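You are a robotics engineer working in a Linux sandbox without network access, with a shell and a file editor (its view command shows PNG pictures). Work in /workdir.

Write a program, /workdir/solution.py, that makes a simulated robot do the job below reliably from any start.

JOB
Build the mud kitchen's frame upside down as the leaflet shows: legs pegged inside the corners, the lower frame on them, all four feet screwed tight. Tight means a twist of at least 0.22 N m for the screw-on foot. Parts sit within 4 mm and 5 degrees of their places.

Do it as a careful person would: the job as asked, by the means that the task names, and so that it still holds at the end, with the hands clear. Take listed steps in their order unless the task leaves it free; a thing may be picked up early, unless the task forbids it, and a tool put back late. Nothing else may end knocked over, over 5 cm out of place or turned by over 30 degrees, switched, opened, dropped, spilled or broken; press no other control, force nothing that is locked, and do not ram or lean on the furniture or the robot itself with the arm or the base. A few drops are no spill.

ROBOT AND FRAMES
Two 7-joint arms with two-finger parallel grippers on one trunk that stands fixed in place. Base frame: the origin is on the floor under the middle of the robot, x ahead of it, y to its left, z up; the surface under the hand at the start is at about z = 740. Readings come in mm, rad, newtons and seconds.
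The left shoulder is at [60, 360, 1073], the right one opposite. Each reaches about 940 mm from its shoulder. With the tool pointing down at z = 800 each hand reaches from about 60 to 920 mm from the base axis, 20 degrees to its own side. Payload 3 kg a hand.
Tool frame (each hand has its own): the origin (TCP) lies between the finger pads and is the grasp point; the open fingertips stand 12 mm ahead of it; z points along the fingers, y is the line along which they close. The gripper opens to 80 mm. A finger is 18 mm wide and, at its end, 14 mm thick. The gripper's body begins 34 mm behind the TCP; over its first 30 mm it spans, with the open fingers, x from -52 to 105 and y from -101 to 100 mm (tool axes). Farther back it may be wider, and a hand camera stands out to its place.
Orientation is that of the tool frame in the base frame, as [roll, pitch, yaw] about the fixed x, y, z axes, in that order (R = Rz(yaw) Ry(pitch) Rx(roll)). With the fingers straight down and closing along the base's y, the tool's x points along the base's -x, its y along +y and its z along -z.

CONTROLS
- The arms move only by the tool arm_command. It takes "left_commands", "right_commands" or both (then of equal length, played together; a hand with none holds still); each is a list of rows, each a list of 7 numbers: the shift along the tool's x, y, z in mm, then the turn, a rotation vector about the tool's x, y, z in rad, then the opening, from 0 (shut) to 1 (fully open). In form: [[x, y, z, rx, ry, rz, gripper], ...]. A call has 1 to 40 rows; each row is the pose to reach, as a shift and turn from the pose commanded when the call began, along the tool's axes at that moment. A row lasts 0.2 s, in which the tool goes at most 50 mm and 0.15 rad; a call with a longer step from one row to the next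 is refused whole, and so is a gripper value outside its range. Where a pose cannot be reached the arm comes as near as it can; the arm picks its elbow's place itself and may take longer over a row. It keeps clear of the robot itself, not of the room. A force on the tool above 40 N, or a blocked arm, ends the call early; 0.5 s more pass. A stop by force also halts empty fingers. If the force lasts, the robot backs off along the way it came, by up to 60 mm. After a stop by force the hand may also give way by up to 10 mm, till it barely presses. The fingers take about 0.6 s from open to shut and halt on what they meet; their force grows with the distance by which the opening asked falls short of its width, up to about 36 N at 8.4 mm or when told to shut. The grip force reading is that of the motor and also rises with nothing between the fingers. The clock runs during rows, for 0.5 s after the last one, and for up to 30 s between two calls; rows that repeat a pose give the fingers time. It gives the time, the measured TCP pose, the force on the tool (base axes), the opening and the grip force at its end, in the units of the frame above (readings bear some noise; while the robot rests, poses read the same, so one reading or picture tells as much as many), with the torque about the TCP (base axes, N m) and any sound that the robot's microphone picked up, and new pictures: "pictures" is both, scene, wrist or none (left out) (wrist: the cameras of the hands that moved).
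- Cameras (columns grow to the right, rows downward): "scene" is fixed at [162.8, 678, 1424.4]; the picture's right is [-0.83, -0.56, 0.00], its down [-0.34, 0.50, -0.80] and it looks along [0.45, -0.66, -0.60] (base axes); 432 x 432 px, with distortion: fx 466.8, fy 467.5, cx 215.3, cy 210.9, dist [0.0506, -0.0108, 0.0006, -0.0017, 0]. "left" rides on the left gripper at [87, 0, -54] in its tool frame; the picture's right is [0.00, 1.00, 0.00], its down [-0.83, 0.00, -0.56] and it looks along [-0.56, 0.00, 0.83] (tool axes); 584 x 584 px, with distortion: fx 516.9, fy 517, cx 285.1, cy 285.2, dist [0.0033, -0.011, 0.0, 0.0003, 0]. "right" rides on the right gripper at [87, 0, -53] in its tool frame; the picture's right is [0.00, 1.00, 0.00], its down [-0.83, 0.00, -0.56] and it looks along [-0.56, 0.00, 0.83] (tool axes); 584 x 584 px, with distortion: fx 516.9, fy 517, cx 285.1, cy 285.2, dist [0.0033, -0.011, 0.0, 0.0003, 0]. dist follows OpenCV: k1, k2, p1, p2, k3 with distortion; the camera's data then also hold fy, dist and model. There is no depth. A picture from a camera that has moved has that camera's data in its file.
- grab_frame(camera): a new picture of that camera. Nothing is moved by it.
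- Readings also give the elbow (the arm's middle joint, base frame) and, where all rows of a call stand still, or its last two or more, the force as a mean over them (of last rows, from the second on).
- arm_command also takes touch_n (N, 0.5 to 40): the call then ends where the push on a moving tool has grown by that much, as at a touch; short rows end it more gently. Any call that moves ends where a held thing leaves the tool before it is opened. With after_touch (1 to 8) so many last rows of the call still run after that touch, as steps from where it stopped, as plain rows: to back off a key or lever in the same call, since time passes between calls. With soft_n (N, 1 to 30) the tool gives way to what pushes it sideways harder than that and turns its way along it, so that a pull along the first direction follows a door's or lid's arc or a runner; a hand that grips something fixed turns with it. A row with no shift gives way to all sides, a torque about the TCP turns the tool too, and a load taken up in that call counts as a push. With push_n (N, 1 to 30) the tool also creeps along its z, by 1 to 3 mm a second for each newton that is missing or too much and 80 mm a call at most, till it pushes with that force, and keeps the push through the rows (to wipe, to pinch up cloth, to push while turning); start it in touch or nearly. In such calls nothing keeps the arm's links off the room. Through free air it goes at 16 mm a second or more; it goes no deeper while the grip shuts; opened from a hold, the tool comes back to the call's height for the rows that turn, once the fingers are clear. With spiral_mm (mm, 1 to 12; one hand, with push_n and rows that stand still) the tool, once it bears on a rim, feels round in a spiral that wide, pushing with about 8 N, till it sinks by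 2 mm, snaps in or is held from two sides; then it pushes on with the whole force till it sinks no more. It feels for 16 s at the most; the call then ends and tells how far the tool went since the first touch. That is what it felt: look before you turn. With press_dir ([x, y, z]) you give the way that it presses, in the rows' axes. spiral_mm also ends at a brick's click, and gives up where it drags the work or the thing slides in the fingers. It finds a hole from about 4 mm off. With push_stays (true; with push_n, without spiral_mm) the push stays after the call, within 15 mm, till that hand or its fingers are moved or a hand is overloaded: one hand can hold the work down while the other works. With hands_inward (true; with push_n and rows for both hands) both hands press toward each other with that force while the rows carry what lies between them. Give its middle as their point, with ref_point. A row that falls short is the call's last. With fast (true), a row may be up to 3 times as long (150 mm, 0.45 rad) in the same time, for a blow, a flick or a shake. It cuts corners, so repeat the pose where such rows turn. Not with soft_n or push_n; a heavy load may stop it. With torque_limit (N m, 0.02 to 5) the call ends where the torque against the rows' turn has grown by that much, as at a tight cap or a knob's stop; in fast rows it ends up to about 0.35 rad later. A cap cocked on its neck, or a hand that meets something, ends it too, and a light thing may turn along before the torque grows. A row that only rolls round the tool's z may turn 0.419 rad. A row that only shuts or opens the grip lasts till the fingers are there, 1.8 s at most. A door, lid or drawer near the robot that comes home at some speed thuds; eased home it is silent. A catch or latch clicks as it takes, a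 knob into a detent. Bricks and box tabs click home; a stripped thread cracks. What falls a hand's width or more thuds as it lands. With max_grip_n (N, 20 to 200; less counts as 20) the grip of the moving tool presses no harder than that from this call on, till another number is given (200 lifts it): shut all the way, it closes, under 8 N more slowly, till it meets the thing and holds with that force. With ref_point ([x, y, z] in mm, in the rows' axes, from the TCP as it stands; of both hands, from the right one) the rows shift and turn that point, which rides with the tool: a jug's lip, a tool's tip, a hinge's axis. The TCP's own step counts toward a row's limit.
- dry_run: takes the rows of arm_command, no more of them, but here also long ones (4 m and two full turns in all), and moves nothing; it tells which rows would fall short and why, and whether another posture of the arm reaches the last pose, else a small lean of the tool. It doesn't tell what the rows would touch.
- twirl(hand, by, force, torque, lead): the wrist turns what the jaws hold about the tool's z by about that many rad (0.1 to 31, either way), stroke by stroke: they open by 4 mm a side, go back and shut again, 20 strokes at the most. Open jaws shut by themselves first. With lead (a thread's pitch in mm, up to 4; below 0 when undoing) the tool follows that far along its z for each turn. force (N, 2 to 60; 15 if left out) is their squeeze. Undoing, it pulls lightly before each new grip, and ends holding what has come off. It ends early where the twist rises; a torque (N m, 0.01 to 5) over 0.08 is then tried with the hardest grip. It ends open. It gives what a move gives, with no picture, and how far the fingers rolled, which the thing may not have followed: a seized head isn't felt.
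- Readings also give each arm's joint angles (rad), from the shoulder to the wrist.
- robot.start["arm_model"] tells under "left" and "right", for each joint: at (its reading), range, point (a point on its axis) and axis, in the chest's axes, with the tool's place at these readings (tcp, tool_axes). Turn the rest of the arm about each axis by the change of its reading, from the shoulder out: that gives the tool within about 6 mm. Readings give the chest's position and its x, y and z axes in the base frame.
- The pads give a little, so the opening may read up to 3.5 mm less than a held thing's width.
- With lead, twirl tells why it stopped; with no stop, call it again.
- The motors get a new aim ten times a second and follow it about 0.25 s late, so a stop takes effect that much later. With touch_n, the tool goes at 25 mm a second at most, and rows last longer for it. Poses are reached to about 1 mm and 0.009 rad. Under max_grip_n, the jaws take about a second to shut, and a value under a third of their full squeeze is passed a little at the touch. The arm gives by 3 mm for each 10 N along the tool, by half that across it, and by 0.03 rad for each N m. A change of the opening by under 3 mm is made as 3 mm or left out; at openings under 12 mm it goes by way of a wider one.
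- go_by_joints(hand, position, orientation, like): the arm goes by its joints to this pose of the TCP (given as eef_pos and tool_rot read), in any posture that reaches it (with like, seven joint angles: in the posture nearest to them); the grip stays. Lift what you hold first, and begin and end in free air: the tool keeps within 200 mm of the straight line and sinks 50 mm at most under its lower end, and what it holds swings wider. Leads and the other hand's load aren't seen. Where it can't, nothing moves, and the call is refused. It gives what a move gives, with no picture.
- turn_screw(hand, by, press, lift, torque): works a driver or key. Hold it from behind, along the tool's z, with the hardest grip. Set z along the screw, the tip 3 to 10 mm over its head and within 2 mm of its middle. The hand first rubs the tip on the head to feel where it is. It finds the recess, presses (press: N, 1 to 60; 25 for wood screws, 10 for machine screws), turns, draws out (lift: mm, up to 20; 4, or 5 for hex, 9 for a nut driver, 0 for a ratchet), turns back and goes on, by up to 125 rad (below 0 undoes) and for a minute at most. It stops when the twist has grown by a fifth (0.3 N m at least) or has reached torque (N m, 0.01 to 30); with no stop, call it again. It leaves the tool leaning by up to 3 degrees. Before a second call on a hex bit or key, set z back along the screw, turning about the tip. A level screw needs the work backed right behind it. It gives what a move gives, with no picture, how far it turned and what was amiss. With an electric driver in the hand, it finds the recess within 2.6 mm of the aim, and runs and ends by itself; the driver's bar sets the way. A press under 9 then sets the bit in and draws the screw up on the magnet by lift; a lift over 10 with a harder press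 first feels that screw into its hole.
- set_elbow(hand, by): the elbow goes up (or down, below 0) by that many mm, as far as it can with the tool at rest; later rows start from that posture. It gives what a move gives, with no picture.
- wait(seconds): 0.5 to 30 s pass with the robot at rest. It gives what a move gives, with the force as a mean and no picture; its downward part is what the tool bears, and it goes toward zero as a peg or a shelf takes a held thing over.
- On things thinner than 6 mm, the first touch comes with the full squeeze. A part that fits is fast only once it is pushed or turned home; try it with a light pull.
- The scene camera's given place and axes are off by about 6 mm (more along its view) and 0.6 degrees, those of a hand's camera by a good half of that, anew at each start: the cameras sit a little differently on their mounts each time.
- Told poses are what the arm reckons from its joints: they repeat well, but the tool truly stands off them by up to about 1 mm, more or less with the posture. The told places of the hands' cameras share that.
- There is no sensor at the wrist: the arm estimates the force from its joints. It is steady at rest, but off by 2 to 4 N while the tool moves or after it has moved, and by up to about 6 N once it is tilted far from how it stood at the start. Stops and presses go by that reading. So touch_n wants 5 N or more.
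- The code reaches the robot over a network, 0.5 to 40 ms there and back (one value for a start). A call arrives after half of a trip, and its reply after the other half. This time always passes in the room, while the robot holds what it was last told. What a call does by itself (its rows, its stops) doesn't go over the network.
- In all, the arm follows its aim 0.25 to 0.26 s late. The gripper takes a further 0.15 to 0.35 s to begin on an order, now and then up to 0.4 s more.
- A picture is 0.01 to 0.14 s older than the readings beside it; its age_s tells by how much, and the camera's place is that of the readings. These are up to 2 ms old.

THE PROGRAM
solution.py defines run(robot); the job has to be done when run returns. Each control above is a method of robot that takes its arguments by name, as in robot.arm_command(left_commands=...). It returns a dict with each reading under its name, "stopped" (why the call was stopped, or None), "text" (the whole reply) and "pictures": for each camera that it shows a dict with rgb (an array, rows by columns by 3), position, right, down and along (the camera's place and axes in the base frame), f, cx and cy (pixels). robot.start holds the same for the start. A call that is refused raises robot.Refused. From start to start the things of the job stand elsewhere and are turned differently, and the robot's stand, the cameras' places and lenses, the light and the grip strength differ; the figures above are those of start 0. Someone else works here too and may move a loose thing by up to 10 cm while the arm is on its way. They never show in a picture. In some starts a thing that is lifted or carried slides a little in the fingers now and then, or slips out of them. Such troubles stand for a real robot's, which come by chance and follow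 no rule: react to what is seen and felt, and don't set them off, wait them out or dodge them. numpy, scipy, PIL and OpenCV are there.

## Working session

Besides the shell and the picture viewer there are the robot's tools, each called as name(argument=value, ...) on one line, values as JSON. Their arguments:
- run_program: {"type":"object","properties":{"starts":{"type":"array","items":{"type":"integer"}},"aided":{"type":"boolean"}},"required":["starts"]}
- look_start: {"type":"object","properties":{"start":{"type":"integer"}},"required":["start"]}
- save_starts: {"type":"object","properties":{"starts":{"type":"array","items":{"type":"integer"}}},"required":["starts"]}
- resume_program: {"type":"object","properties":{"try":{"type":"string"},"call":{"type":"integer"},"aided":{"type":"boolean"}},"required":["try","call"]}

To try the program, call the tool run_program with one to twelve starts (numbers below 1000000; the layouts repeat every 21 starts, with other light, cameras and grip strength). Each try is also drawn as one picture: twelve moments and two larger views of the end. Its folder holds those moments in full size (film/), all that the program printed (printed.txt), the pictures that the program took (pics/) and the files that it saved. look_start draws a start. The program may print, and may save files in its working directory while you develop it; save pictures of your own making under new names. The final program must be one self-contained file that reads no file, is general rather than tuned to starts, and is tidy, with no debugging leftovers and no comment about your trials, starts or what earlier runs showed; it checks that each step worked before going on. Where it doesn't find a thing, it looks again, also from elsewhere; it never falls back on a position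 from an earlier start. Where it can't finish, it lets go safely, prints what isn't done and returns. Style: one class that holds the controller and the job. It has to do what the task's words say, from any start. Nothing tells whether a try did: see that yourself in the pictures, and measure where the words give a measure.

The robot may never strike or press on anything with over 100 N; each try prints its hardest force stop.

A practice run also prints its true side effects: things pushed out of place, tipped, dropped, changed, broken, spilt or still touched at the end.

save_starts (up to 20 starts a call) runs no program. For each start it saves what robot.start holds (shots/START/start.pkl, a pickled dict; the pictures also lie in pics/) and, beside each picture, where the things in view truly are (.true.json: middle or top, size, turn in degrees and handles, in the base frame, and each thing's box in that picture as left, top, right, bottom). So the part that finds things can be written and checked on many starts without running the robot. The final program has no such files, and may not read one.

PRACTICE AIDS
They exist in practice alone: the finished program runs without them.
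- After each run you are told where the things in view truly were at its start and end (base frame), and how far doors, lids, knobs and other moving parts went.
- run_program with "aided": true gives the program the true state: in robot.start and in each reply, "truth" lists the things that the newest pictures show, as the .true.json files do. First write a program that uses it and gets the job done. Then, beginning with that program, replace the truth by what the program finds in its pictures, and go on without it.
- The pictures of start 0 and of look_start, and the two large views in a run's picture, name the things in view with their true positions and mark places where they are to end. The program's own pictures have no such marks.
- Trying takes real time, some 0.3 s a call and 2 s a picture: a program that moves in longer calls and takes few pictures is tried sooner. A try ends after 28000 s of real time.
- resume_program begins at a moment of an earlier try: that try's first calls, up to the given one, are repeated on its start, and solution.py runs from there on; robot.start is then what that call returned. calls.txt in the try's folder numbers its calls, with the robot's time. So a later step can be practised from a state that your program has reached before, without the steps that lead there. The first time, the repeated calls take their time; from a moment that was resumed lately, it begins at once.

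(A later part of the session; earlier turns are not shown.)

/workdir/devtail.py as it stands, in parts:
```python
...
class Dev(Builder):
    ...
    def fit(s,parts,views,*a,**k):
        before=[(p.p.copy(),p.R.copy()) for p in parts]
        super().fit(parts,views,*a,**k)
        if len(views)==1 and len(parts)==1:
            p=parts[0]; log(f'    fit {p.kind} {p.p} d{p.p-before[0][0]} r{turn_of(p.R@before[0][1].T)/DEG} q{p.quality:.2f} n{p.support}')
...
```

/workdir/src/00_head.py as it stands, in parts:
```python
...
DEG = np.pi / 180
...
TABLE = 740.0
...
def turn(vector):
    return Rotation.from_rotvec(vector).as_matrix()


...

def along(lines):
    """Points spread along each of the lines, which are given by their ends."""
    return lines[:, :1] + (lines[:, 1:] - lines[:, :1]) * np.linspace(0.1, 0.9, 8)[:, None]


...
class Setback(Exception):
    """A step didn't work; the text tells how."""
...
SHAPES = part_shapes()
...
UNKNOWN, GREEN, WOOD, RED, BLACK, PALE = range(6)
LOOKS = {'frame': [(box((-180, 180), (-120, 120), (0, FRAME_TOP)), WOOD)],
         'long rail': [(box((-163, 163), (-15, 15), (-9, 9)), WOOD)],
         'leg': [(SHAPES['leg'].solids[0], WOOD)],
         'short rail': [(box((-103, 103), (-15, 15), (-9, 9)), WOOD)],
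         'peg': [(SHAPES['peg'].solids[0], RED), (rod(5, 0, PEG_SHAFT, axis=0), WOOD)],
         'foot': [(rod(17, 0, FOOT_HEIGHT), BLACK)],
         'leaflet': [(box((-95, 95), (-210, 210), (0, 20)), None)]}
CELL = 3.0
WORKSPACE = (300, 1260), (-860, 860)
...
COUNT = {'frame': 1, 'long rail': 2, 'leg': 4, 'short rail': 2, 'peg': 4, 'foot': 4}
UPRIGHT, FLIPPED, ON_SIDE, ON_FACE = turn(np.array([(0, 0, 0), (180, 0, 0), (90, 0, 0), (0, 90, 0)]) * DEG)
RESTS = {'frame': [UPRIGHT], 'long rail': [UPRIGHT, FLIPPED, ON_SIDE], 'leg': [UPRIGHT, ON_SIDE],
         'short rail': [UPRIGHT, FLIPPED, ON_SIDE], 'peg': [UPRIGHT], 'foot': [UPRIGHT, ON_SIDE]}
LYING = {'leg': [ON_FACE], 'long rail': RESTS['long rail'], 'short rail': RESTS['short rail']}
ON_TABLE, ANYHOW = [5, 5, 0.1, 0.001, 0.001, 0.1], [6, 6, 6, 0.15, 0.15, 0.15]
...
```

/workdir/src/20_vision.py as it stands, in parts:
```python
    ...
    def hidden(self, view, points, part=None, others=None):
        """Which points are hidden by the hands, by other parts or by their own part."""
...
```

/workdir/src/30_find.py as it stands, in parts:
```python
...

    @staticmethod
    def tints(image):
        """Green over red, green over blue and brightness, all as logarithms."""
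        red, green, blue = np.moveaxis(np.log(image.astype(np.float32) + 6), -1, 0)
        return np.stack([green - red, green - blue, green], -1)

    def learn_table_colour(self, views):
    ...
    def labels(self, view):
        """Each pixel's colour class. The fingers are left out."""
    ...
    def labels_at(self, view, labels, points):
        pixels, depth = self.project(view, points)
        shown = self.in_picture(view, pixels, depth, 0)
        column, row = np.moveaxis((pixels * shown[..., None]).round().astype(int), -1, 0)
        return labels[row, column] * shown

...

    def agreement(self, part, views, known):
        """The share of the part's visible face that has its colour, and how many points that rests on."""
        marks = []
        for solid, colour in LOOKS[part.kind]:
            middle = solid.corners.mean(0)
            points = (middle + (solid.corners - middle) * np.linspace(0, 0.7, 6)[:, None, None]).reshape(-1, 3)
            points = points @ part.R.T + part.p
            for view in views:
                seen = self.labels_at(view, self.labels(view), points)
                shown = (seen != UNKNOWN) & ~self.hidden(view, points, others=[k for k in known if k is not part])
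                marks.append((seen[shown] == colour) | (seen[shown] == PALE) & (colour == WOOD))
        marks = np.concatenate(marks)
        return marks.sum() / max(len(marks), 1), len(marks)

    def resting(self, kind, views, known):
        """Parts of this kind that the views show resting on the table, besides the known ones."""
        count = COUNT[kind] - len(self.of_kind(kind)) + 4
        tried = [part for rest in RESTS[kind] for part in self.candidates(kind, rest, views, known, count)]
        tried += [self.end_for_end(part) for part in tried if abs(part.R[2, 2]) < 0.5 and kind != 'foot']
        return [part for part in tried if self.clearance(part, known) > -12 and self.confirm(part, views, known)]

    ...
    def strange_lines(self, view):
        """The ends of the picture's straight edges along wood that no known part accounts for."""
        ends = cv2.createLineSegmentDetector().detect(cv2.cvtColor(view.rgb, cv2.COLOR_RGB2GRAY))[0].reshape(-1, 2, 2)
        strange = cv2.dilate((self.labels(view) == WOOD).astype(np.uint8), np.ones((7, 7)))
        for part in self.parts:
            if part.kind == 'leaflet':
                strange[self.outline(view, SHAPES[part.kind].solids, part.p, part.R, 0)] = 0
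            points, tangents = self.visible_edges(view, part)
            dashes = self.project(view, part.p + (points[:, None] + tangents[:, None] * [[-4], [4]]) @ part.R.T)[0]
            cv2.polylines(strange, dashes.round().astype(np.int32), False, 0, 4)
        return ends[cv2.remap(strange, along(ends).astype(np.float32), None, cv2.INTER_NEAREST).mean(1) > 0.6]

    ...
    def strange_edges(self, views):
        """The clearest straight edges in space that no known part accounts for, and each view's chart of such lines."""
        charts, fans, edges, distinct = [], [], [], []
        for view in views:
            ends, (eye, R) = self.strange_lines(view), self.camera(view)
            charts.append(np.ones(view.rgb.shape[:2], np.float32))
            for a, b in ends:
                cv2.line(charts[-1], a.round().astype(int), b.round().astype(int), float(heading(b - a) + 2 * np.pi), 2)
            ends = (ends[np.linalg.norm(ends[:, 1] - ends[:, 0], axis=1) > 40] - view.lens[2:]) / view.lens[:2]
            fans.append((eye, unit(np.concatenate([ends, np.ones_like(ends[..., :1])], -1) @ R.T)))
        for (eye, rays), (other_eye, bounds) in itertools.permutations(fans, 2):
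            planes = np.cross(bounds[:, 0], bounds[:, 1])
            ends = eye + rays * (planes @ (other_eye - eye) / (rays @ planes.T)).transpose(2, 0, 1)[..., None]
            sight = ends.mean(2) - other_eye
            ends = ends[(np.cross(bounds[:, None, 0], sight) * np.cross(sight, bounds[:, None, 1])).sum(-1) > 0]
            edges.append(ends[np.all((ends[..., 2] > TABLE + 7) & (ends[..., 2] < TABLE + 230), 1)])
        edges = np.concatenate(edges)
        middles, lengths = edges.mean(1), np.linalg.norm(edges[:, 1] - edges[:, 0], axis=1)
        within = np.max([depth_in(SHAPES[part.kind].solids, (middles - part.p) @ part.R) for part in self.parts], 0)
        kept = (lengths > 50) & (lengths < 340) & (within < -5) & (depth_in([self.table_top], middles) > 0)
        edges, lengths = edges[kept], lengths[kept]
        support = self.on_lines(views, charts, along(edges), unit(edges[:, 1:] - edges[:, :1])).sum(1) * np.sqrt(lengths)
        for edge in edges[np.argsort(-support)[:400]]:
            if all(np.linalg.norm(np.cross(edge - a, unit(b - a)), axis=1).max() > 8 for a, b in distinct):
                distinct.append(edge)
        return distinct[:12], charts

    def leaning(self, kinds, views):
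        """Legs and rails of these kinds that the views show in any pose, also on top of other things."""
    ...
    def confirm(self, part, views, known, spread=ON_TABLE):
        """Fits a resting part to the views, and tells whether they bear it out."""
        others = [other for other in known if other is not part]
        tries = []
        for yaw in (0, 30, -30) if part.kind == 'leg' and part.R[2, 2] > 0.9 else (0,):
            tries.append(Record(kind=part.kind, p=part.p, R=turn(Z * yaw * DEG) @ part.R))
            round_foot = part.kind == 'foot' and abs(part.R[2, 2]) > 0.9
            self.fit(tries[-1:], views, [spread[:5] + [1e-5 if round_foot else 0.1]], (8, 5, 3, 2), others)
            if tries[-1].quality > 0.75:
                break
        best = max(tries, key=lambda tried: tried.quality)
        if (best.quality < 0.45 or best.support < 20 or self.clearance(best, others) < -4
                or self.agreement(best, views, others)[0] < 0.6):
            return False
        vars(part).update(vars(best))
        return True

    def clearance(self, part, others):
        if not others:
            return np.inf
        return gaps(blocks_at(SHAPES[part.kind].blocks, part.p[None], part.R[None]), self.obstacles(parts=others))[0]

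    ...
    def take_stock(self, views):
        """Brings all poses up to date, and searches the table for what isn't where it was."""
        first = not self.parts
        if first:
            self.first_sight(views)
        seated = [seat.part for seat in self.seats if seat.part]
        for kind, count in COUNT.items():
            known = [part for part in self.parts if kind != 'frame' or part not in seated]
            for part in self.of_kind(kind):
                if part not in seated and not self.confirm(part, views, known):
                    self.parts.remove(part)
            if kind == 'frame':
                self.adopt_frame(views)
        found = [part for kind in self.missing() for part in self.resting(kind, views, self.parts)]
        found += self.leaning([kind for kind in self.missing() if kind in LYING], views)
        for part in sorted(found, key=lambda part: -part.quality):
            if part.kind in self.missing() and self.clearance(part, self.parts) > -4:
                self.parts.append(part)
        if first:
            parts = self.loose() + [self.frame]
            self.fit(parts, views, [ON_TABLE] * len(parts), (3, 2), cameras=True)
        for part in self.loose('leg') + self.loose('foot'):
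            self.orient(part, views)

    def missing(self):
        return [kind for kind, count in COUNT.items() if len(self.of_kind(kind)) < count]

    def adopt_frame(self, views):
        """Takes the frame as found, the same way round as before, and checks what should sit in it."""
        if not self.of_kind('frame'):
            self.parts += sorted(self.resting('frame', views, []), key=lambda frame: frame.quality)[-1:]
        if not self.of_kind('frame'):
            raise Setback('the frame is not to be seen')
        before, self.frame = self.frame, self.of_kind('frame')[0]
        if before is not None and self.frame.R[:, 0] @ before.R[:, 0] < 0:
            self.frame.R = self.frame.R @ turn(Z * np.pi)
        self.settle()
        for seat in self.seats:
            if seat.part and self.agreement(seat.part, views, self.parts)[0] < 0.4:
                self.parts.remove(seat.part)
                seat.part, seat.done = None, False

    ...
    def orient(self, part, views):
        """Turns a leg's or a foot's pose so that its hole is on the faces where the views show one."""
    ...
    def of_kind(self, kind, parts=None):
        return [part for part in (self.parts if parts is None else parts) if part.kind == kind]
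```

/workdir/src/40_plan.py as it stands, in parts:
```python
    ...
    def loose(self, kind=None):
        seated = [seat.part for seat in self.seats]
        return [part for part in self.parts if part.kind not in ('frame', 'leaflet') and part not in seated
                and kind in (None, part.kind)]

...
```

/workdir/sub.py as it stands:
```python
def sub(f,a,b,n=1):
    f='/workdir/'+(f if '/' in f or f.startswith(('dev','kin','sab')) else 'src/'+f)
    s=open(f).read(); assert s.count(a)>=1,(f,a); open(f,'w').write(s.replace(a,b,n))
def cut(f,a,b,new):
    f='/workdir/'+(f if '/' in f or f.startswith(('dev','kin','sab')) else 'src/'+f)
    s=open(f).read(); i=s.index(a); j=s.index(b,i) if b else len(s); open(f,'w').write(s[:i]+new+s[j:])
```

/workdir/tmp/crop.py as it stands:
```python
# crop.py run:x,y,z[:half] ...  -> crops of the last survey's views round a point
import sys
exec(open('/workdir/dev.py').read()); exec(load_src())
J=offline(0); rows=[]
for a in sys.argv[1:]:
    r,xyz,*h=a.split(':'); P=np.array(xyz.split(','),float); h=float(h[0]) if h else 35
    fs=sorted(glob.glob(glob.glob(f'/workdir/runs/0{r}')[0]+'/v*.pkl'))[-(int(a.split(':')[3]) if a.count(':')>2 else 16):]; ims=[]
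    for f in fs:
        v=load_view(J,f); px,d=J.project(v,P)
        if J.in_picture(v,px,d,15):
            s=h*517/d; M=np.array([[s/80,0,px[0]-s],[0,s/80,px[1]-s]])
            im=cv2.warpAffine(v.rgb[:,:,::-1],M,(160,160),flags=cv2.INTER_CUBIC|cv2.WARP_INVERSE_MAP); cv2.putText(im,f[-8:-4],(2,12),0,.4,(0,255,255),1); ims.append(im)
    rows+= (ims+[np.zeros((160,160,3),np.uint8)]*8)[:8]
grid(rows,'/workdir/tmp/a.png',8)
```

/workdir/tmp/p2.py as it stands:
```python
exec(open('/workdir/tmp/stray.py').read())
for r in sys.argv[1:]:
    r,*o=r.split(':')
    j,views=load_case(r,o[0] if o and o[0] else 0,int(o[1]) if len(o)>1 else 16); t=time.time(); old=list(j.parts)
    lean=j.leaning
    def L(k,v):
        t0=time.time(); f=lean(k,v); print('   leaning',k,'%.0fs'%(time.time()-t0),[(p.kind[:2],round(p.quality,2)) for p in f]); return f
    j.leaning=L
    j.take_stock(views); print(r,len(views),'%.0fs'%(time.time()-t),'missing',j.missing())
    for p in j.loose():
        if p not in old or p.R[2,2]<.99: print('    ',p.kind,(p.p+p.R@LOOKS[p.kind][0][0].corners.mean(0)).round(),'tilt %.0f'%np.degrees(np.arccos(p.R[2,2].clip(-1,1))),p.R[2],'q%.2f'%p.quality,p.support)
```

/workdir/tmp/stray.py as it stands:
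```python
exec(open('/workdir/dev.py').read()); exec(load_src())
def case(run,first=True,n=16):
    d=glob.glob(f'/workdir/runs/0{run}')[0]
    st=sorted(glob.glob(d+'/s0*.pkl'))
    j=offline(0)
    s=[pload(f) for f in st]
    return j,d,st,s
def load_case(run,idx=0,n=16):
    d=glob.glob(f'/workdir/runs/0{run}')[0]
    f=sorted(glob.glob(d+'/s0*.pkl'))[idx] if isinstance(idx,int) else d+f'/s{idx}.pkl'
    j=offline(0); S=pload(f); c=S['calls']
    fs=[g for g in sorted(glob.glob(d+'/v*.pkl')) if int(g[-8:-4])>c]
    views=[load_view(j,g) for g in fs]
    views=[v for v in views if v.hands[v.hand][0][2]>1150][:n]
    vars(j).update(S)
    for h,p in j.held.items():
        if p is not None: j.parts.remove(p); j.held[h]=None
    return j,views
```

```bash
cd /workdir; sed -i 's/def along(lines)/def points_on(lines)/' src/00_head.py; sed -i 's/along(ends)/points_on(ends)/; s/along(edges)/points_on(edges)/' src/30_find.py; cat > tmp/p3.py <<'E'
exec(open('/workdir/tmp/stray.py').read())
r=sys.argv[1]; kinds=sys.argv[2].split(',')
j,views=load_case(r,0,16)
conf=j.confirm
def C(part,views,known,spread=ON_TABLE):
    p0=part.p; fit=j.fit; last=[]
    def F(parts,*a,**k): fit(parts,*a,**k); last.append(parts[0])
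    j.fit=F; ok=conf(part,views,known,spread); j.fit=fit
    b=max(last,key=lambda p:p.quality); others=[o for o in known if o is not part]
    if part.kind in kinds: print(part.kind,'free' if spread is ANYHOW else 'flat',p0.round(),'->',(b.p+b.R@LOOKS[b.kind][0][0].corners.mean(0)).round(),b.R[2],'q%.2f'%b.quality,b.support,'cl %.0f'%j.clearance(b,others),'ag %.2f'%j.agreement(b,views,others)[0],ok)
    return ok
j.confirm=C; j.take_stock(views)
for p in j.loose(): print('  L',p.kind,p.p.round(),p.R[2],round(p.quality,2))
E
(python3 tmp/p3.py 29_start42 "short rail" > tmp/o1.txt 2>&1 & python3 tmp/p3.py 29_start47 "long rail,leg,peg" > tmp/o2.txt 2>&1; wait); cat tmp/o1.txt tmp/o2.txt | cut -c1-150;  python3 tmp/crop.py 29_start46:519,122,750:35:48 29_start53:729,-474,750 29_start47:730,327,750:200 29_start47:824,-37,751:80:48
```

```text
short rail flat [ 582. -675.  749.] -> [ 582. -676.  749.] [-0. -0.  1.] q0.78 359 cl 52 ag 1.00 True
short rail flat [525.  46. 749.] -> [520.  45. 749.] [0. 0. 1.] q0.60 796 cl -11 ag 1.00 False
short rail flat [ 675. -506.  749.] -> [ 674. -504.  749.] [0. 0. 1.] q0.12 287 cl -9 ag 0.95 False
short rail flat [ 669. -491.  749.] -> [ 668. -487.  749.] [0. 0. 1.] q0.08 350 cl -9 ag 0.86 False
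short rail flat [585.  64. 749.] -> [583.  64. 749.] [-0.  0.  1.] q0.18 469 cl -5 ag 0.75 False
short rail flat [525.  46. 749.] -> [523.  45. 749.] [ 0.  0. -1.] q0.35 636 cl -11 ag 0.99 False
short rail flat [ 675. -506.  749.] -> [ 675. -507.  749.] [-0. -0. -1.] q0.16 300 cl -9 ag 0.97 False
short rail flat [ 669. -491.  749.] -> [ 669. -490.  749.] [ 0. -0. -1.] q0.08 330 cl -9 ag 0.87 False
short rail flat [585.  64. 749.] -> [587.  64. 749.] [-0. -0. -1.] q0.14 507 cl -9 ag 0.74 False
short rail flat [525.  40. 755.] -> [521.  39. 755.] [-0.  1. -0.] q0.35 494 cl -5 ag 0.99 False
short rail flat [ 666. -488.  755.] -> [ 662. -485.  755.] [ 0.  1. -0.] q0.09 296 cl -7 ag 0.85 False
short rail flat [ 402. -659.  755.] -> [ 402. -662.  755.] [-0.  1.  0.] q0.22 68 cl 13 ag 0.90 False
short rail flat [525.  40. 755.] -> [521.  41. 755.] [0. 1. 0.] q0.32 428 cl -8 ag 0.99 False
short rail flat [ 402. -659.  755.] -> [ 401. -657.  755.] [-0.  1.  0.] q0.17 57 cl 15 ag 0.92 False
short rail free [519.  45. 756.] -> [519.  46. 755.] [-0.05  0.16  0.99] q0.72 1063 cl -7 ag 1.00 False
short rail free [519.  45. 756.] -> [519.  46. 755.] [ 0.05 -0.16  0.99] q0.72 1063 cl -7 ag 1.00 False
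short rail free [519.  45. 756.] -> [519.  46. 755.] [ 0.05 -0.16  0.99] q0.72 1057 cl -7 ag 1.00 False
short rail free [519.  45. 756.] -> [519.  46. 755.] [-0.05  0.16  0.99] q0.72 1057 cl -7 ag 1.00 False
short rail free [519.  45. 756.] -> [519.  46. 755.] [-0.05  0.16  0.99] q0.72 1058 cl -7 ag 1.00 False
short rail free [519.  45. 756.] -> [519.  46. 755.] [ 0.05 -0.16  0.99] q0.72 1058 cl -7 ag 1.00 False
short rail free [519.  45. 756.] -> [521.  46. 755.] [ 0.04  0.15 -0.99] q0.44 859 cl -7 ag 1.00 False
short rail free [519.  45. 756.] -> [521.  46. 755.] [-0.04 -0.15 -0.99] q0.44 859 cl -7 ag 1.00 False
short rail free [519.  45. 756.] -> [521.  46. 755.] [ 0.04  0.15 -0.99] q0.41 840 cl -7 ag 1.00 False
short rail free [519.  45. 756.] -> [521.  46. 755.] [-0.04 -0.15 -0.99] q0.41 840 cl -7 ag 1.00 False
short rail free [519.  45. 756.] -> [521.  46. 755.] [-0.04 -0.16 -0.99] q0.40 832 cl -7 ag 1.00 False
short rail free [519.  45. 756.] -> [521.  46. 755.] [ 0.04  0.16 -0.99] q0.40 832 cl -7 ag 1.00 False
short rail free [518.  44. 752.] -> [519.  46. 755.] [-0.05  0.16  0.99] q0.72 1058 cl -7 ag 1.00 False
short rail free [518.  44. 752.] -> [519.  46. 755.] [ 0.05 -0.16  0.99] q0.72 1058 cl -7 ag 1.00 False
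short rail free [517.  43. 752.] -> [519.  46. 755.] [-0.05  0.16  0.99] q0.71 1038 cl -7 ag 1.00 False
short rail free [517.  43. 752.] -> [519.  46. 755.] [ 0.05 -0.16  0.99] q0.71 1038 cl -7 ag 1.00 False
  L long rail [ 595. -590.  749.] [-0. -0.  1.] 0.69
  L long rail [639. 278. 749.] [-0.  0.  1.] 0.87
  L leg [ 781. -467.  740.] [ 0. -0.  1.] 0.55
  L leg [697.  98. 740.] [0. 0. 1.] 0.87
  L leg [544. 367. 740.] [-0. -0.  1.] 0.88
  L short rail [ 582. -676.  749.] [-0. -0.  1.] 0.78
  L peg [ 501. -327.  751.] [0. 0. 1.] 0.71
  L peg [471.  86. 751.] [-0. -0.  1.] 0.47
  L foot [675. 394. 740.] [0. 0. 1.] 0.92
  L foot [785. 144. 740.] [-0.  0.  1.] 0.91
  L peg [ 430. -402.  751.] [ 0. -0.  1.] 0.68
  L peg [596.  95. 751.] [-0. -0.  1.] 0.53
long rail flat [ 611. -446.  749.] -> [ 612. -445.  749.] [0. 0. 1.] q0.91 2055 cl 30 ag 1.00 True
leg flat [ 693. -302.  740.] -> [ 693. -302.  825.] [ 0. -0.  1.] q0.88 1526 cl 53 ag 1.00 True
leg flat [ 822. -305.  740.] -> [ 822. -305.  825.] [-0. -0.  1.] q0.92 1533 cl 60 ag 1.00 True
leg flat [860.  64. 740.] -> [859.  64. 825.] [0. 0. 1.] q0.26 407 cl 32 ag 0.68 False
peg flat [ 553. -291.  751.] -> [ 549. -303.  751.] [0. 0. 1.] q0.77 1056 cl 43 ag 0.96 True
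peg flat [550. 288. 751.] -> [556. 299. 751.] [0. 0. 1.] q0.48 700 cl 32 ag 0.90 True
peg flat [459. 308. 751.] -> [459. 320. 751.] [0. 0. 1.] q0.76 918 cl 42 ag 0.98 True
long rail flat [729. 325. 749.] -> [730. 327. 749.] [ 0. -0.  1.] q0.87 2482 cl -4 ag 1.00 False
long rail flat [ 969. -662.  749.] -> [ 971. -663.  749.] [-0. -0.  1.] q0.21 391 cl 60 ag 0.99 False
long rail flat [ 870. -662.  749.] -> [ 872. -663.  749.] [ 0. -0.  1.] q0.13 381 cl 60 ag 0.98 False
long rail flat [ 942. -662.  749.] -> [ 942. -663.  749.] [-0. -0.  1.] q0.20 398 cl 60 ag 1.00 False
long rail flat [816. 664. 749.] -> [815. 663. 749.] [-0.  0.  1.] q0.19 441 cl 60 ag 1.00 False
long rail flat [729. 325. 749.] -> [729. 327. 749.] [ 0.  0. -1.] q0.45 2052 cl -4 ag 1.00 False
long rail flat [ 969. -662.  749.] -> [ 971. -664.  749.] [-0. -0. -1.] q0.22 324 cl 60 ag 0.99 False
long rail flat [ 870. -662.  749.] -> [ 873. -663.  749.] [-0.  0. -1.] q0.10 339 cl 60 ag 0.98 False
long rail flat [ 942. -662.  749.] -> [ 943. -664.  749.] [-0. -0. -1.] q0.22 348 cl 60 ag 1.00 False
long rail flat [816. 664. 749.] -> [816. 663. 749.] [-0. -0. -1.] q0.24 397 cl 60 ag 1.00 False
long rail flat [729. 319. 755.] -> [731. 322. 755.] [ 0.  1. -0.] q0.32 999 cl -3 ag 0.99 False
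long rail flat [816. 658. 755.] -> [816. 657. 755.] [-0.  1. -0.] q0.17 387 cl 60 ag 1.00 False
long rail flat [774. 658. 755.] -> [774. 657. 755.] [ 0.  1. -0.] q0.11 352 cl 60 ag 0.99 False
long rail flat [879. 658. 755.] -> [877. 657. 755.] [-0.  1. -0.] q0.18 387 cl 60 ag 0.99 False
long rail flat [ 969. -656.  755.] -> [ 974. -657.  755.] [0. 1. 0.] q0.15 330 cl 60 ag 0.99 False
long rail flat [729. 319. 755.] -> [730. 322. 755.] [-0.  1.  0.] q0.39 1036 cl 4 ag 0.99 False
long rail flat [816. 658. 755.] -> [819. 657. 755.] [0. 1. 0.] q0.21 440 cl 60 ag 0.99 False
long rail flat [774. 658. 755.] -> [776. 657. 755.] [0. 1. 0.] q0.18 410 cl 60 ag 0.99 False
long rail flat [879. 658. 755.] -> [881. 657. 755.] [0. 1. 0.] q0.19 424 cl 60 ag 0.99 False
long rail flat [ 969. -656.  755.] -> [ 972. -657.  755.] [-0.  1. -0.] q0.22 313 cl 60 ag 1.00 False
leg flat [ 390. -629.  740.] -> [ 392. -630.  825.] [0. 0. 1.] q0.34 75 cl 60 ag 0.88 False
leg flat [390. 625. 740.] -> [393. 628. 825.] [0. 0. 1.] q0.18 37 cl 60 ag 0.90 False
leg flat [762. 667. 740.] -> [762. 668. 825.] [0. 0. 1.] q0.21 182 cl 60 ag 0.99 False
leg flat [417. 664. 740.] -> [417. 662. 825.] [0. 0. 1.] q0.23 67 cl 60 ag 1.00 False
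leg flat [432. 661. 740.] -> [430. 663. 825.] [-0.  0.  1.] q0.24 84 cl 60 ag 1.00 False
leg flat [585. 661. 740.] -> [588. 662. 825.] [0. 0. 1.] q0.27 117 cl 60 ag 0.99 False
leg flat [570. 319. 755.] -> [652. 323. 755.] [0. 1. 0.] q0.41 710 cl -4 ag 0.98 False
leg flat [738. 325. 755.] -> [652. 323. 755.] [-0.  1.  0.] q0.40 667 cl -4 ag 0.98 False
leg flat [888. 334. 755.] -> [803. 330. 755.] [-0.  1.  0.] q0.33 690 cl 24 ag 0.97 False
leg flat [714. 325. 755.] -> [797. 330. 755.] [0. 1. 0.] q0.33 608 cl 24 ag 0.97 False
leg flat [636. 322. 755.] -> [722. 326. 755.] [ 0.  1. -0.] q0.36 705 cl 23 ag 0.98 False
leg flat [843. 331. 755.] -> [759. 328. 755.] [-0.  1.  0.] q0.30 652 cl 27 ag 0.98 False
leg flat [740. 326. 755.] -> [652. 323. 755.] [-0.  1.  0.] q0.40 661 cl -4 ag 0.98 False
leg flat [568. 318. 755.] -> [652. 323. 755.] [0. 1. 0.] q0.41 702 cl -4 ag 0.98 False
leg flat [718. 327. 755.] -> [803. 330. 755.] [0. 1. 0.] q0.32 589 cl 24 ag 0.97 False
leg flat [884. 332. 755.] -> [797. 330. 755.] [-0.  1.  0.] q0.34 702 cl 24 ag 0.98 False
leg flat [806. 329. 755.] -> [713. 326. 755.] [-0.  1.  0.] q0.37 749 cl 23 ag 0.98 False
leg flat [673. 324. 755.] -> [757. 328. 755.] [ 0.  1. -0.] q0.39 769 cl 28 ag 0.98 False
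peg flat [ 552. -185.  751.] -> [ 551. -195.  751.] [-0. -0.  1.] q0.43 306 cl -5 ag 0.91 False
peg flat [ 552. -209.  751.] -> [ 552. -197.  751.] [ 0. -0.  1.] q0.41 319 cl -4 ag 0.41 False
peg flat [ 405. -578.  751.] -> [ 402. -593.  751.] [0. 0. 1.] q0.19 83 cl 60 ag 0.65 False
peg flat [ 405. -521.  751.] -> [ 403. -509.  751.] [ 0. -0.  1.] q0.23 103 cl 51 ag 0.56 False
peg flat [819. -26. 751.] -> [824. -37. 751.] [-0.  0.  1.] q0.45 841 cl 51 ag 0.67 True
long rail free [727. 327. 749.] -> [730. 327. 749.] [ 0.   -0.01  1.  ] q0.87 2446 cl -4 ag 1.00 False
long rail free [727. 327. 749.] -> [730. 327. 749.] [-0.    0.01  1.  ] q0.87 2446 cl -4 ag 1.00 False
long rail free [727. 327. 749.] -> [728. 327. 749.] [ 0.    0.02 -1.  ] q0.40 1994 cl -5 ag 1.00 False
long rail free [727. 327. 749.] -> [728. 327. 749.] [-0.   -0.02 -1.  ] q0.40 1994 cl -5 ag 1.00 False
long rail free [732. 326. 748.] -> [730. 327. 749.] [-0.   -0.02 -1.  ] q0.40 2001 cl -4 ag 1.00 False
long rail free [732. 326. 748.] -> [730. 327. 749.] [ 0.    0.02 -1.  ] q0.40 2001 cl -4 ag 1.00 False
long rail free [732. 326. 748.] -> [730. 327. 749.] [-0.    0.01  1.  ] q0.87 2448 cl -4 ag 1.00 False
long rail free [732. 326. 748.] -> [730. 327. 749.] [ 0.   -0.01  1.  ] q0.87 2448 cl -4 ag 1.00 False
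long rail free [698. 326. 749.] -> [699. 325. 749.] [ 0.    0.02 -1.  ] q0.33 1899 cl -12 ag 1.00 False
long rail free [698. 326. 749.] -> [699. 325. 749.] [-0.   -0.02 -1.  ] q0.33 1899 cl -12 ag 1.00 False
long rail free [757. 329. 748.] -> [761. 328. 749.] [-0.    0.02 -1.  ] q0.35 1877 cl 23 ag 0.99 False
long rail free [757. 329. 748.] -> [761. 328. 749.] [ 0.   -0.02 -1.  ] q0.35 1877 cl 23 ag 0.99 False
long rail free [763. 327. 748.] -> [761. 328. 749.] [-0.    0.02 -1.  ] q0.34 1875 cl 23 ag 0.99 False
long rail free [763. 327. 748.] -> [761. 328. 749.] [ 0.   -0.02 -1.  ] q0.34 1875 cl 23 ag 0.99 False
long rail free [757. 329. 748.] -> [756. 328. 749.] [ 0.   -0.02  1.  ] q0.25 1870 cl 21 ag 0.99 False
long rail free [757. 329. 748.] -> [756. 328. 749.] [-0.    0.02  1.  ] q0.25 1870 cl 21 ag 0.99 False
leg free [815.  30. 753.] -> [842. -50. 754.] [-1.    0.03  0.  ] q0.91 1706 cl 19 ag 0.99 True
leg free [ 871. -130.  752.] -> [842. -50. 755.] [-1.   -0.03 -0.01] q0.73 1417 cl 18 ag 0.99 True
leg free [ 869. -129.  753.] -> [842. -50. 755.] [-1.   -0.03 -0.01] q0.73 1419 cl 18 ag 0.99 True
leg free [ 870. -128.  752.] -> [842. -50. 755.] [-1.   -0.03 -0.01] q0.73 1416 cl 18 ag 0.99 True
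leg free [814.  33. 753.] -> [842. -50. 754.] [-1.    0.03  0.  ] q0.91 1705 cl 19 ag 0.99 True
leg free [ 869. -128.  753.] -> [842. -50. 755.] [-1.   -0.03 -0.01] q0.73 1416 cl 18 ag 0.99 True
leg free [813.  31. 753.] -> [842. -50. 754.] [-1.    0.03  0.  ] q0.91 1706 cl 19 ag 0.99 True
leg free [813.  36. 753.] -> [842. -50. 754.] [-1.    0.03  0.  ] q0.91 1706 cl 19 ag 0.99 True
leg free [812.  32. 753.] -> [842. -50. 754.] [-1.    0.03  0.  ] q0.91 1705 cl 19 ag 0.99 True
leg free [ 869. -128.  753.] -> [842. -50. 755.] [-1.   -0.03 -0.01] q0.73 1415 cl 18 ag 0.99 True
leg free [ 869. -125.  752.] -> [842. -50. 755.] [-1.   -0.03 -0.01] q0.73 1419 cl 18 ag 0.99 True
leg free [812.  33. 753.] -> [842. -50. 754.] [-1.    0.03  0.  ] q0.91 1708 cl 19 ag 0.99 True
leg free [764. 329. 742.] -> [681. 325. 743.] [-1.   -0.01  0.  ] q0.65 1158 cl 6 ag 1.00 True
leg free [594. 320. 744.] -> [683. 325. 743.] [-1.    0.01 -0.  ] q0.62 1151 cl 23 ag 1.00 True
leg free [643. 323. 743.] -> [727. 327. 743.] [-1.    0.02  0.  ] q0.56 1094 cl 23 ag 0.98 True
leg free [694. 324. 742.] -> [781. 330. 743.] [-1.    0.02  0.  ] q0.61 1153 cl 24 ag 0.99 True
  L long rail [ 612. -445.  749.] [0. 0. 1.] 0.91
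  L leg [ 693. -302.  740.] [ 0. -0.  1.] 0.88
  L leg [ 822. -305.  740.] [-0. -0.  1.] 0.92
  L short rail [ 563. -378.  749.] [-0. -0.  1.] 0.9
  L short rail [540. 385. 749.] [ 0. -0.  1.] 0.86
  L peg [ 553. -290.  751.] [0. 0. 1.] 0.77
  L peg [550. 287. 751.] [0. 0. 1.] 0.48
  L peg [460. 307. 751.] [0. 0. 1.] 0.76
  L foot [ 819. -155.  740.] [-0.  0.  1.] 0.92
  L foot [855. 274. 740.] [-0.  0.  1.] 0.98
  L foot [ 826. -101.  740.] [-0. -0.  1.] 0.92
  L foot [749. 153. 757.] [-0. -1.  0.] 0.91
  L leg [766. 329. 743.] [-0.01  1.    0.  ] 0.65
  L peg [820. -24. 751.] [-0.  0.  1.] 0.45
```

View /workdir/tmp/a.png

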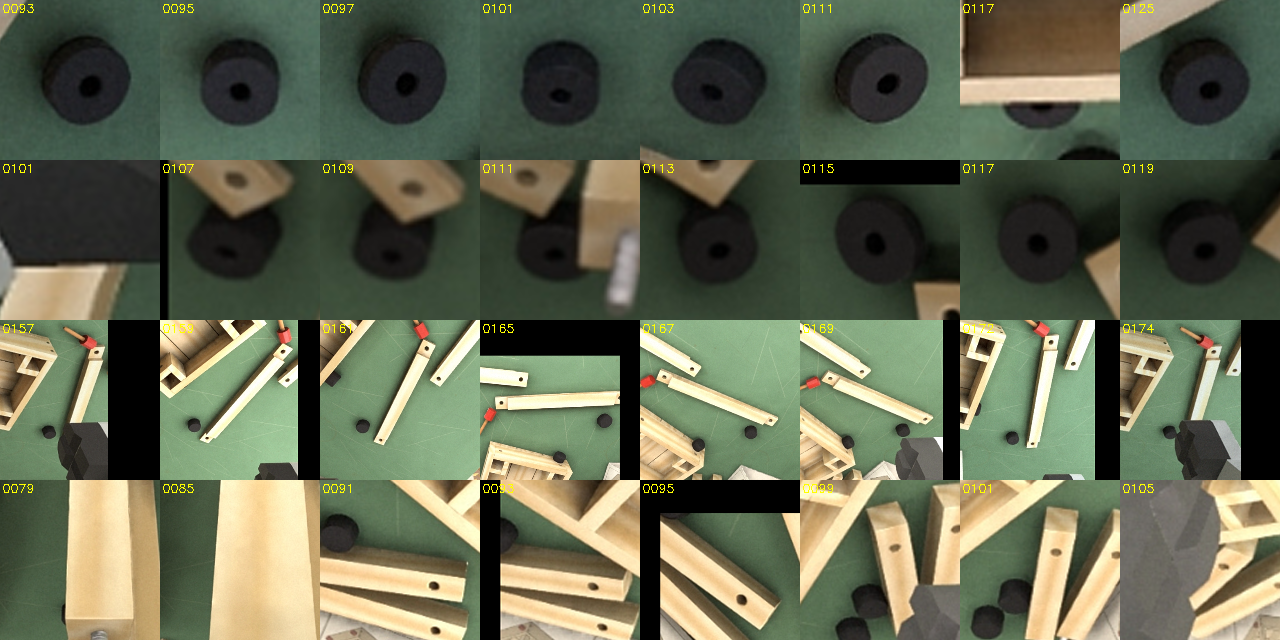

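```bash
cd /workdir; python3 - <<'E'
from sub import *
f='30_find.py'
cut(f,"        seated = [seat.part for seat in self.seats if seat.part]\n        for kind, count in COUNT.items():","    def missing(",'''        known = [part for part in self.parts if part in self.loose() or part.kind in ('frame', 'leaflet')]
        self.adopt_frame(views, known)
        doubtful = []
        for part in self.loose():
            confirmed = self.confirm(part, views, self.parts)
            if not confirmed or part.quality < 0.65:
                self.parts.remove(part)
                doubtful += [part] * confirmed
        while self.missing() and self.search(views, doubtful):
            pass
        if first:
            parts = self.loose() + [self.frame]
            self.fit(parts, views, [ON_TABLE] * len(parts), (3, 2), cameras=True)
        for part in self.loose('leg') + self.loose('foot'):
            self.orient(part, views)

    def search(self, views, doubtful):
        """Adds the missing parts that the views show most clearly. Tells whether there were any."""
        found = doubtful + [part for kind in self.missing() for part in self.resting(kind, views, self.parts)]
        found += self.leaning([kind for kind in self.missing() if kind in LYING], views)
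        added = []
        for part in sorted(found, key=lambda part: -part.quality):
            if (part.kind in self.missing() and self.clearance(part, self.parts) > -TOUCHING
                    and (not added or part.kind not in LYING or part.quality > added[0].quality - 0.2)):
                self.parts.append(part)
                added.append(part)
        return bool(added)

''')
cut(f,"    def adopt_frame(","        if before is not None",'''    def adopt_frame(self, views):
        """Measures or finds the frame, keeps it the same way round as before, and checks what should sit in it."""
        for frame in self.of_kind('frame'):
            if not self.confirm(frame, views, self.loose() + self.of_kind('leaflet')):
                self.parts.remove(frame)
        if not self.of_kind('frame'):
            self.parts += sorted(self.resting('frame', views, []), key=lambda frame: frame.quality)[-1:]
        if not self.of_kind('frame'):
            raise Setback('the frame is not to be seen')
        before, self.frame = self.frame, self.of_kind('frame')[0]
''')
sub(f,'''        known = [part for part in self.parts if part in self.loose() or part.kind in ('frame', 'leaflet')]
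        self.adopt_frame(views, known)
''','''        self.adopt_frame(views)
''')
sub(f,'''        if (best.quality < 0.45 or best.support < 20 or self.clearance(best, others) < -4
                or self.agreement(best, views, others)[0] < 0.6):''','''        if (best.quality < 0.45 or best.support < 20 or self.clearance(best, others) < -TOUCHING
                or self.height(best) < -3 or self.agreement(best, views, others)[0] < 0.6):''')
sub(f,"    def clearance(",'''    @staticmethod
    def height(part):
        """How far the part's lowest corner is over the table."""
        return (SHAPES[part.kind].corners @ part.R[2]).min() + part.p[2] - TABLE

    def clearance(''')
cut(f,"    def agreement(","    def resting(",'''    def agreement(self, part, views, known):
        """The share of the part's visible body that has its colour, and how many points that rests on."""
        (solid, colour), marks = LOOKS[part.kind][0], []
        middle = solid.corners.mean(0)
        points = (middle + (solid.corners - middle) * np.linspace(0, 0.7, 6)[:, None, None]).reshape(-1, 3)
        points = points @ part.R.T + part.p
        for view in views:
            seen = self.labels_at(view, self.labels(view), points)
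            shown = (seen != UNKNOWN) & ~self.hidden(view, points, others=[k for k in known if k is not part])
            marks.append((seen[shown] == colour) | (seen[shown] == PALE) & (colour == WOOD))
        marks = np.concatenate(marks)
        return marks.sum() / max(len(marks), 1), len(marks)

''')
h='00_head.py'
sub(h,"'peg': [UPRIGHT], 'foot'","'peg': [UPRIGHT, turn(Y * 8 * DEG)], 'foot'")
sub(h,"CELL = 3.0","CELL, TOUCHING = 3.0, 9.0")
E
(python3 tmp/p2.py 29_start42 29_start46 29_start43 29_start45 29_start47 29_start42::48 > tmp/o1.txt 2>&1 &  python3 tmp/p2.py 29_start48 29_start49 29_start50 29_start51 29_start52 29_start53 > tmp/o2.txt 2>&1; wait); cat tmp/o1.txt tmp/o2.txt | grep -v leaning; cat tmp/t20.py
```

```text
29_start42 16 42s missing ['leg', 'foot']
     short rail [519.  46. 755.] tilt 10 [ 0.05 -0.16  0.99] q0.72 1068
     peg [ 426. -389.  751.] tilt 0 [ 0. -0.  1.] q0.68 647
     peg [596. 110. 753.] tilt 8 [-0.14 -0.    0.99] q0.63 1016
29_start46 16 36s missing []
     leg [ 778. -101.  801.] tilt 57 [-0.82 -0.15  0.55] q0.87 1673
     short rail [ 548. -299.  761.] tilt 11 [0.16 0.11 0.98] q0.83 1256
     peg [ 465. -263.  751.] tilt 0 [-0. -0.  1.] q0.69 644
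     foot [519. 122. 750.] tilt 180 [ 0. -0. -1.] q0.60 332
     peg [ 498. -272.  751.] tilt 0 [-0.  0.  1.] q0.73 426
29_start43 16 35s missing ['foot']
     leg [669.  -0. 784.] tilt 77 [0.   0.97 0.23] q0.87 1641
     short rail [ 596. -174.  755.] tilt 90 [-0.  1. -0.] q0.81 1342
     peg [ 545. -245.  751.] tilt 0 [ 0. -0.  1.] q0.78 1121
     peg [ 660. -165.  751.] tilt 0 [ 0. -0.  1.] q0.75 983
29_start45 16 30s missing []
     leg [ 566. -516.  825.] tilt 0 [-0.  0.  1.] q0.84 670
     foot [1130. -277.  750.] tilt 180 [-0.  0. -1.] q0.83 175
     short rail [548. 289. 749.] tilt 1 [0.   0.02 1.  ] q0.83 1265
     peg [438. 216. 751.] tilt 0 [0. 0. 1.] q0.70 733
29_start47 16 60s missing ['peg']
     foot [ 826. -101.  750.] tilt 0 [-0. -0.  1.] q0.92 648
     leg [842. -50. 754.] tilt 90 [-1.    0.03  0.  ] q0.91 1708
     foot [751. 163. 757.] tilt 90 [-0. -1.  0.] q0.91 198
     long rail [730. 327. 749.] tilt 0 [ 0. -0.  1.] q0.85 2540
     peg [553. 291. 751.] tilt 0 [ 0. -0.  1.] q0.77 1103
     leg [884. -27. 754.] tilt 90 [-1.    0.03 -0.  ] q0.94 1498
29_start42 46 79s missing ['foot']
     short rail [519.  47. 755.] tilt 10 [ 0.05 -0.16  0.99] q0.76 3550
     peg [ 426. -389.  751.] tilt 0 [0. 0. 1.] q0.70 1831
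     leg [ 678. -515.  766.] tilt 83 [-0.04  0.99  0.12] q0.68 1828
     peg [595. 110. 753.] tilt 8 [-0.14  0.    0.99] q0.61 3033
     peg [469. 101. 753.] tilt 8 [-0.14  0.    0.99] q0.53 2172
     foot [ 697. -476.  750.] tilt 0 [-0. -0.  1.] q0.50 657
29_start48 16 38s missing ['peg']
     long rail [ 801. -395.  749.] tilt 180 [ 0. -0. -1.] q0.90 2292
     foot [ 657. -210.  750.] tilt 0 [-0. -0.  1.] q0.89 510
     leg [892. 391. 755.] tilt 90 [-0.  1. -0.] q0.87 1388
     leg [ 582. -437.  756.] tilt 90 [-1.  0.  0.] q0.86 1273
     peg [ 662. -272.  751.] tilt 0 [ 0. -0.  1.] q0.72 1185
29_start49 16 33s missing []
     long rail [ 522. -443.  755.] tilt 90 [ 0.    1.   -0.01] q0.73 1571
     leg [606. 367. 825.] tilt 0 [0. 0. 1.] q0.71 1051
     peg [ 657. -297.  751.] tilt 0 [0. 0. 1.] q0.71 1096
     foot [773. 303. 757.] tilt 90 [ 0.  1. -0.] q0.68 485
29_start50 16 26s missing ['peg']
     foot [ 758. -231.  757.] tilt 90 [0. 1. 0.] q0.89 596
     peg [455. 290. 751.] tilt 0 [-0. -0.  1.] q0.80 733
     leg [616. 303. 825.] tilt 0 [-0. -0.  1.] q0.76 1176
29_start51 16 37s missing ['peg', 'foot']
     leg [946. 232. 755.] tilt 90 [ 0.  1. -0.] q0.89 1285
     short rail [ 479. -436.  749.] tilt 1 [0.   0.02 1.  ] q0.82 911
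29_start52 16 40s missing ['peg']
     leg [551. 447. 825.] tilt 0 [0. 0. 1.] q0.88 982
     long rail [ 602. -655.  755.] tilt 90 [ 0.  1. -0.] q0.81 793
     foot [ 753. -681.  757.] tilt 90 [ 0. -1. -0.] q0.56 169
29_start53 16 37s missing []
     leg [713. 126. 755.] tilt 90 [-0.  1. -0.] q0.86 1078
     long rail [530. 421. 754.] tilt 90 [0. 1. 0.] q0.86 1905
     peg [ 459. -345.  751.] tilt 0 [-0.  0.  1.] q0.77 792
     foot [ 729. -474.  750.] tilt 180 [-0. -0. -1.] q0.66 368
exec(open('/workdir/dev.py').read()); exec(load_src())
for s in map(int,sys.argv[1:]):
    j,views,truth=survey(s); t0=time.time()
    j.take_stock(views)
    out=[]
    for leg in j.of_kind('leg'):
        t=min((t for t in truth if 'leg' in t['name']),key=lambda t:np.linalg.norm(np.array(t['centre'])[:2]-leg.p[:2]))
        d=np.linalg.norm(np.array(t['centre'])[:2]-leg.p[:2])
        out.append('%.0f/%.0f/%.2f'%(d,np.degrees(wrap(heading(leg.R[:,0])-t['yaw']*DEG,np.pi)),j.hole_evidence(leg,views)))
    print(s,{k:len(j.of_kind(k)) for k in COUNT}==COUNT,out,'%.0fs'%(time.time()-t0),flush=True)
```

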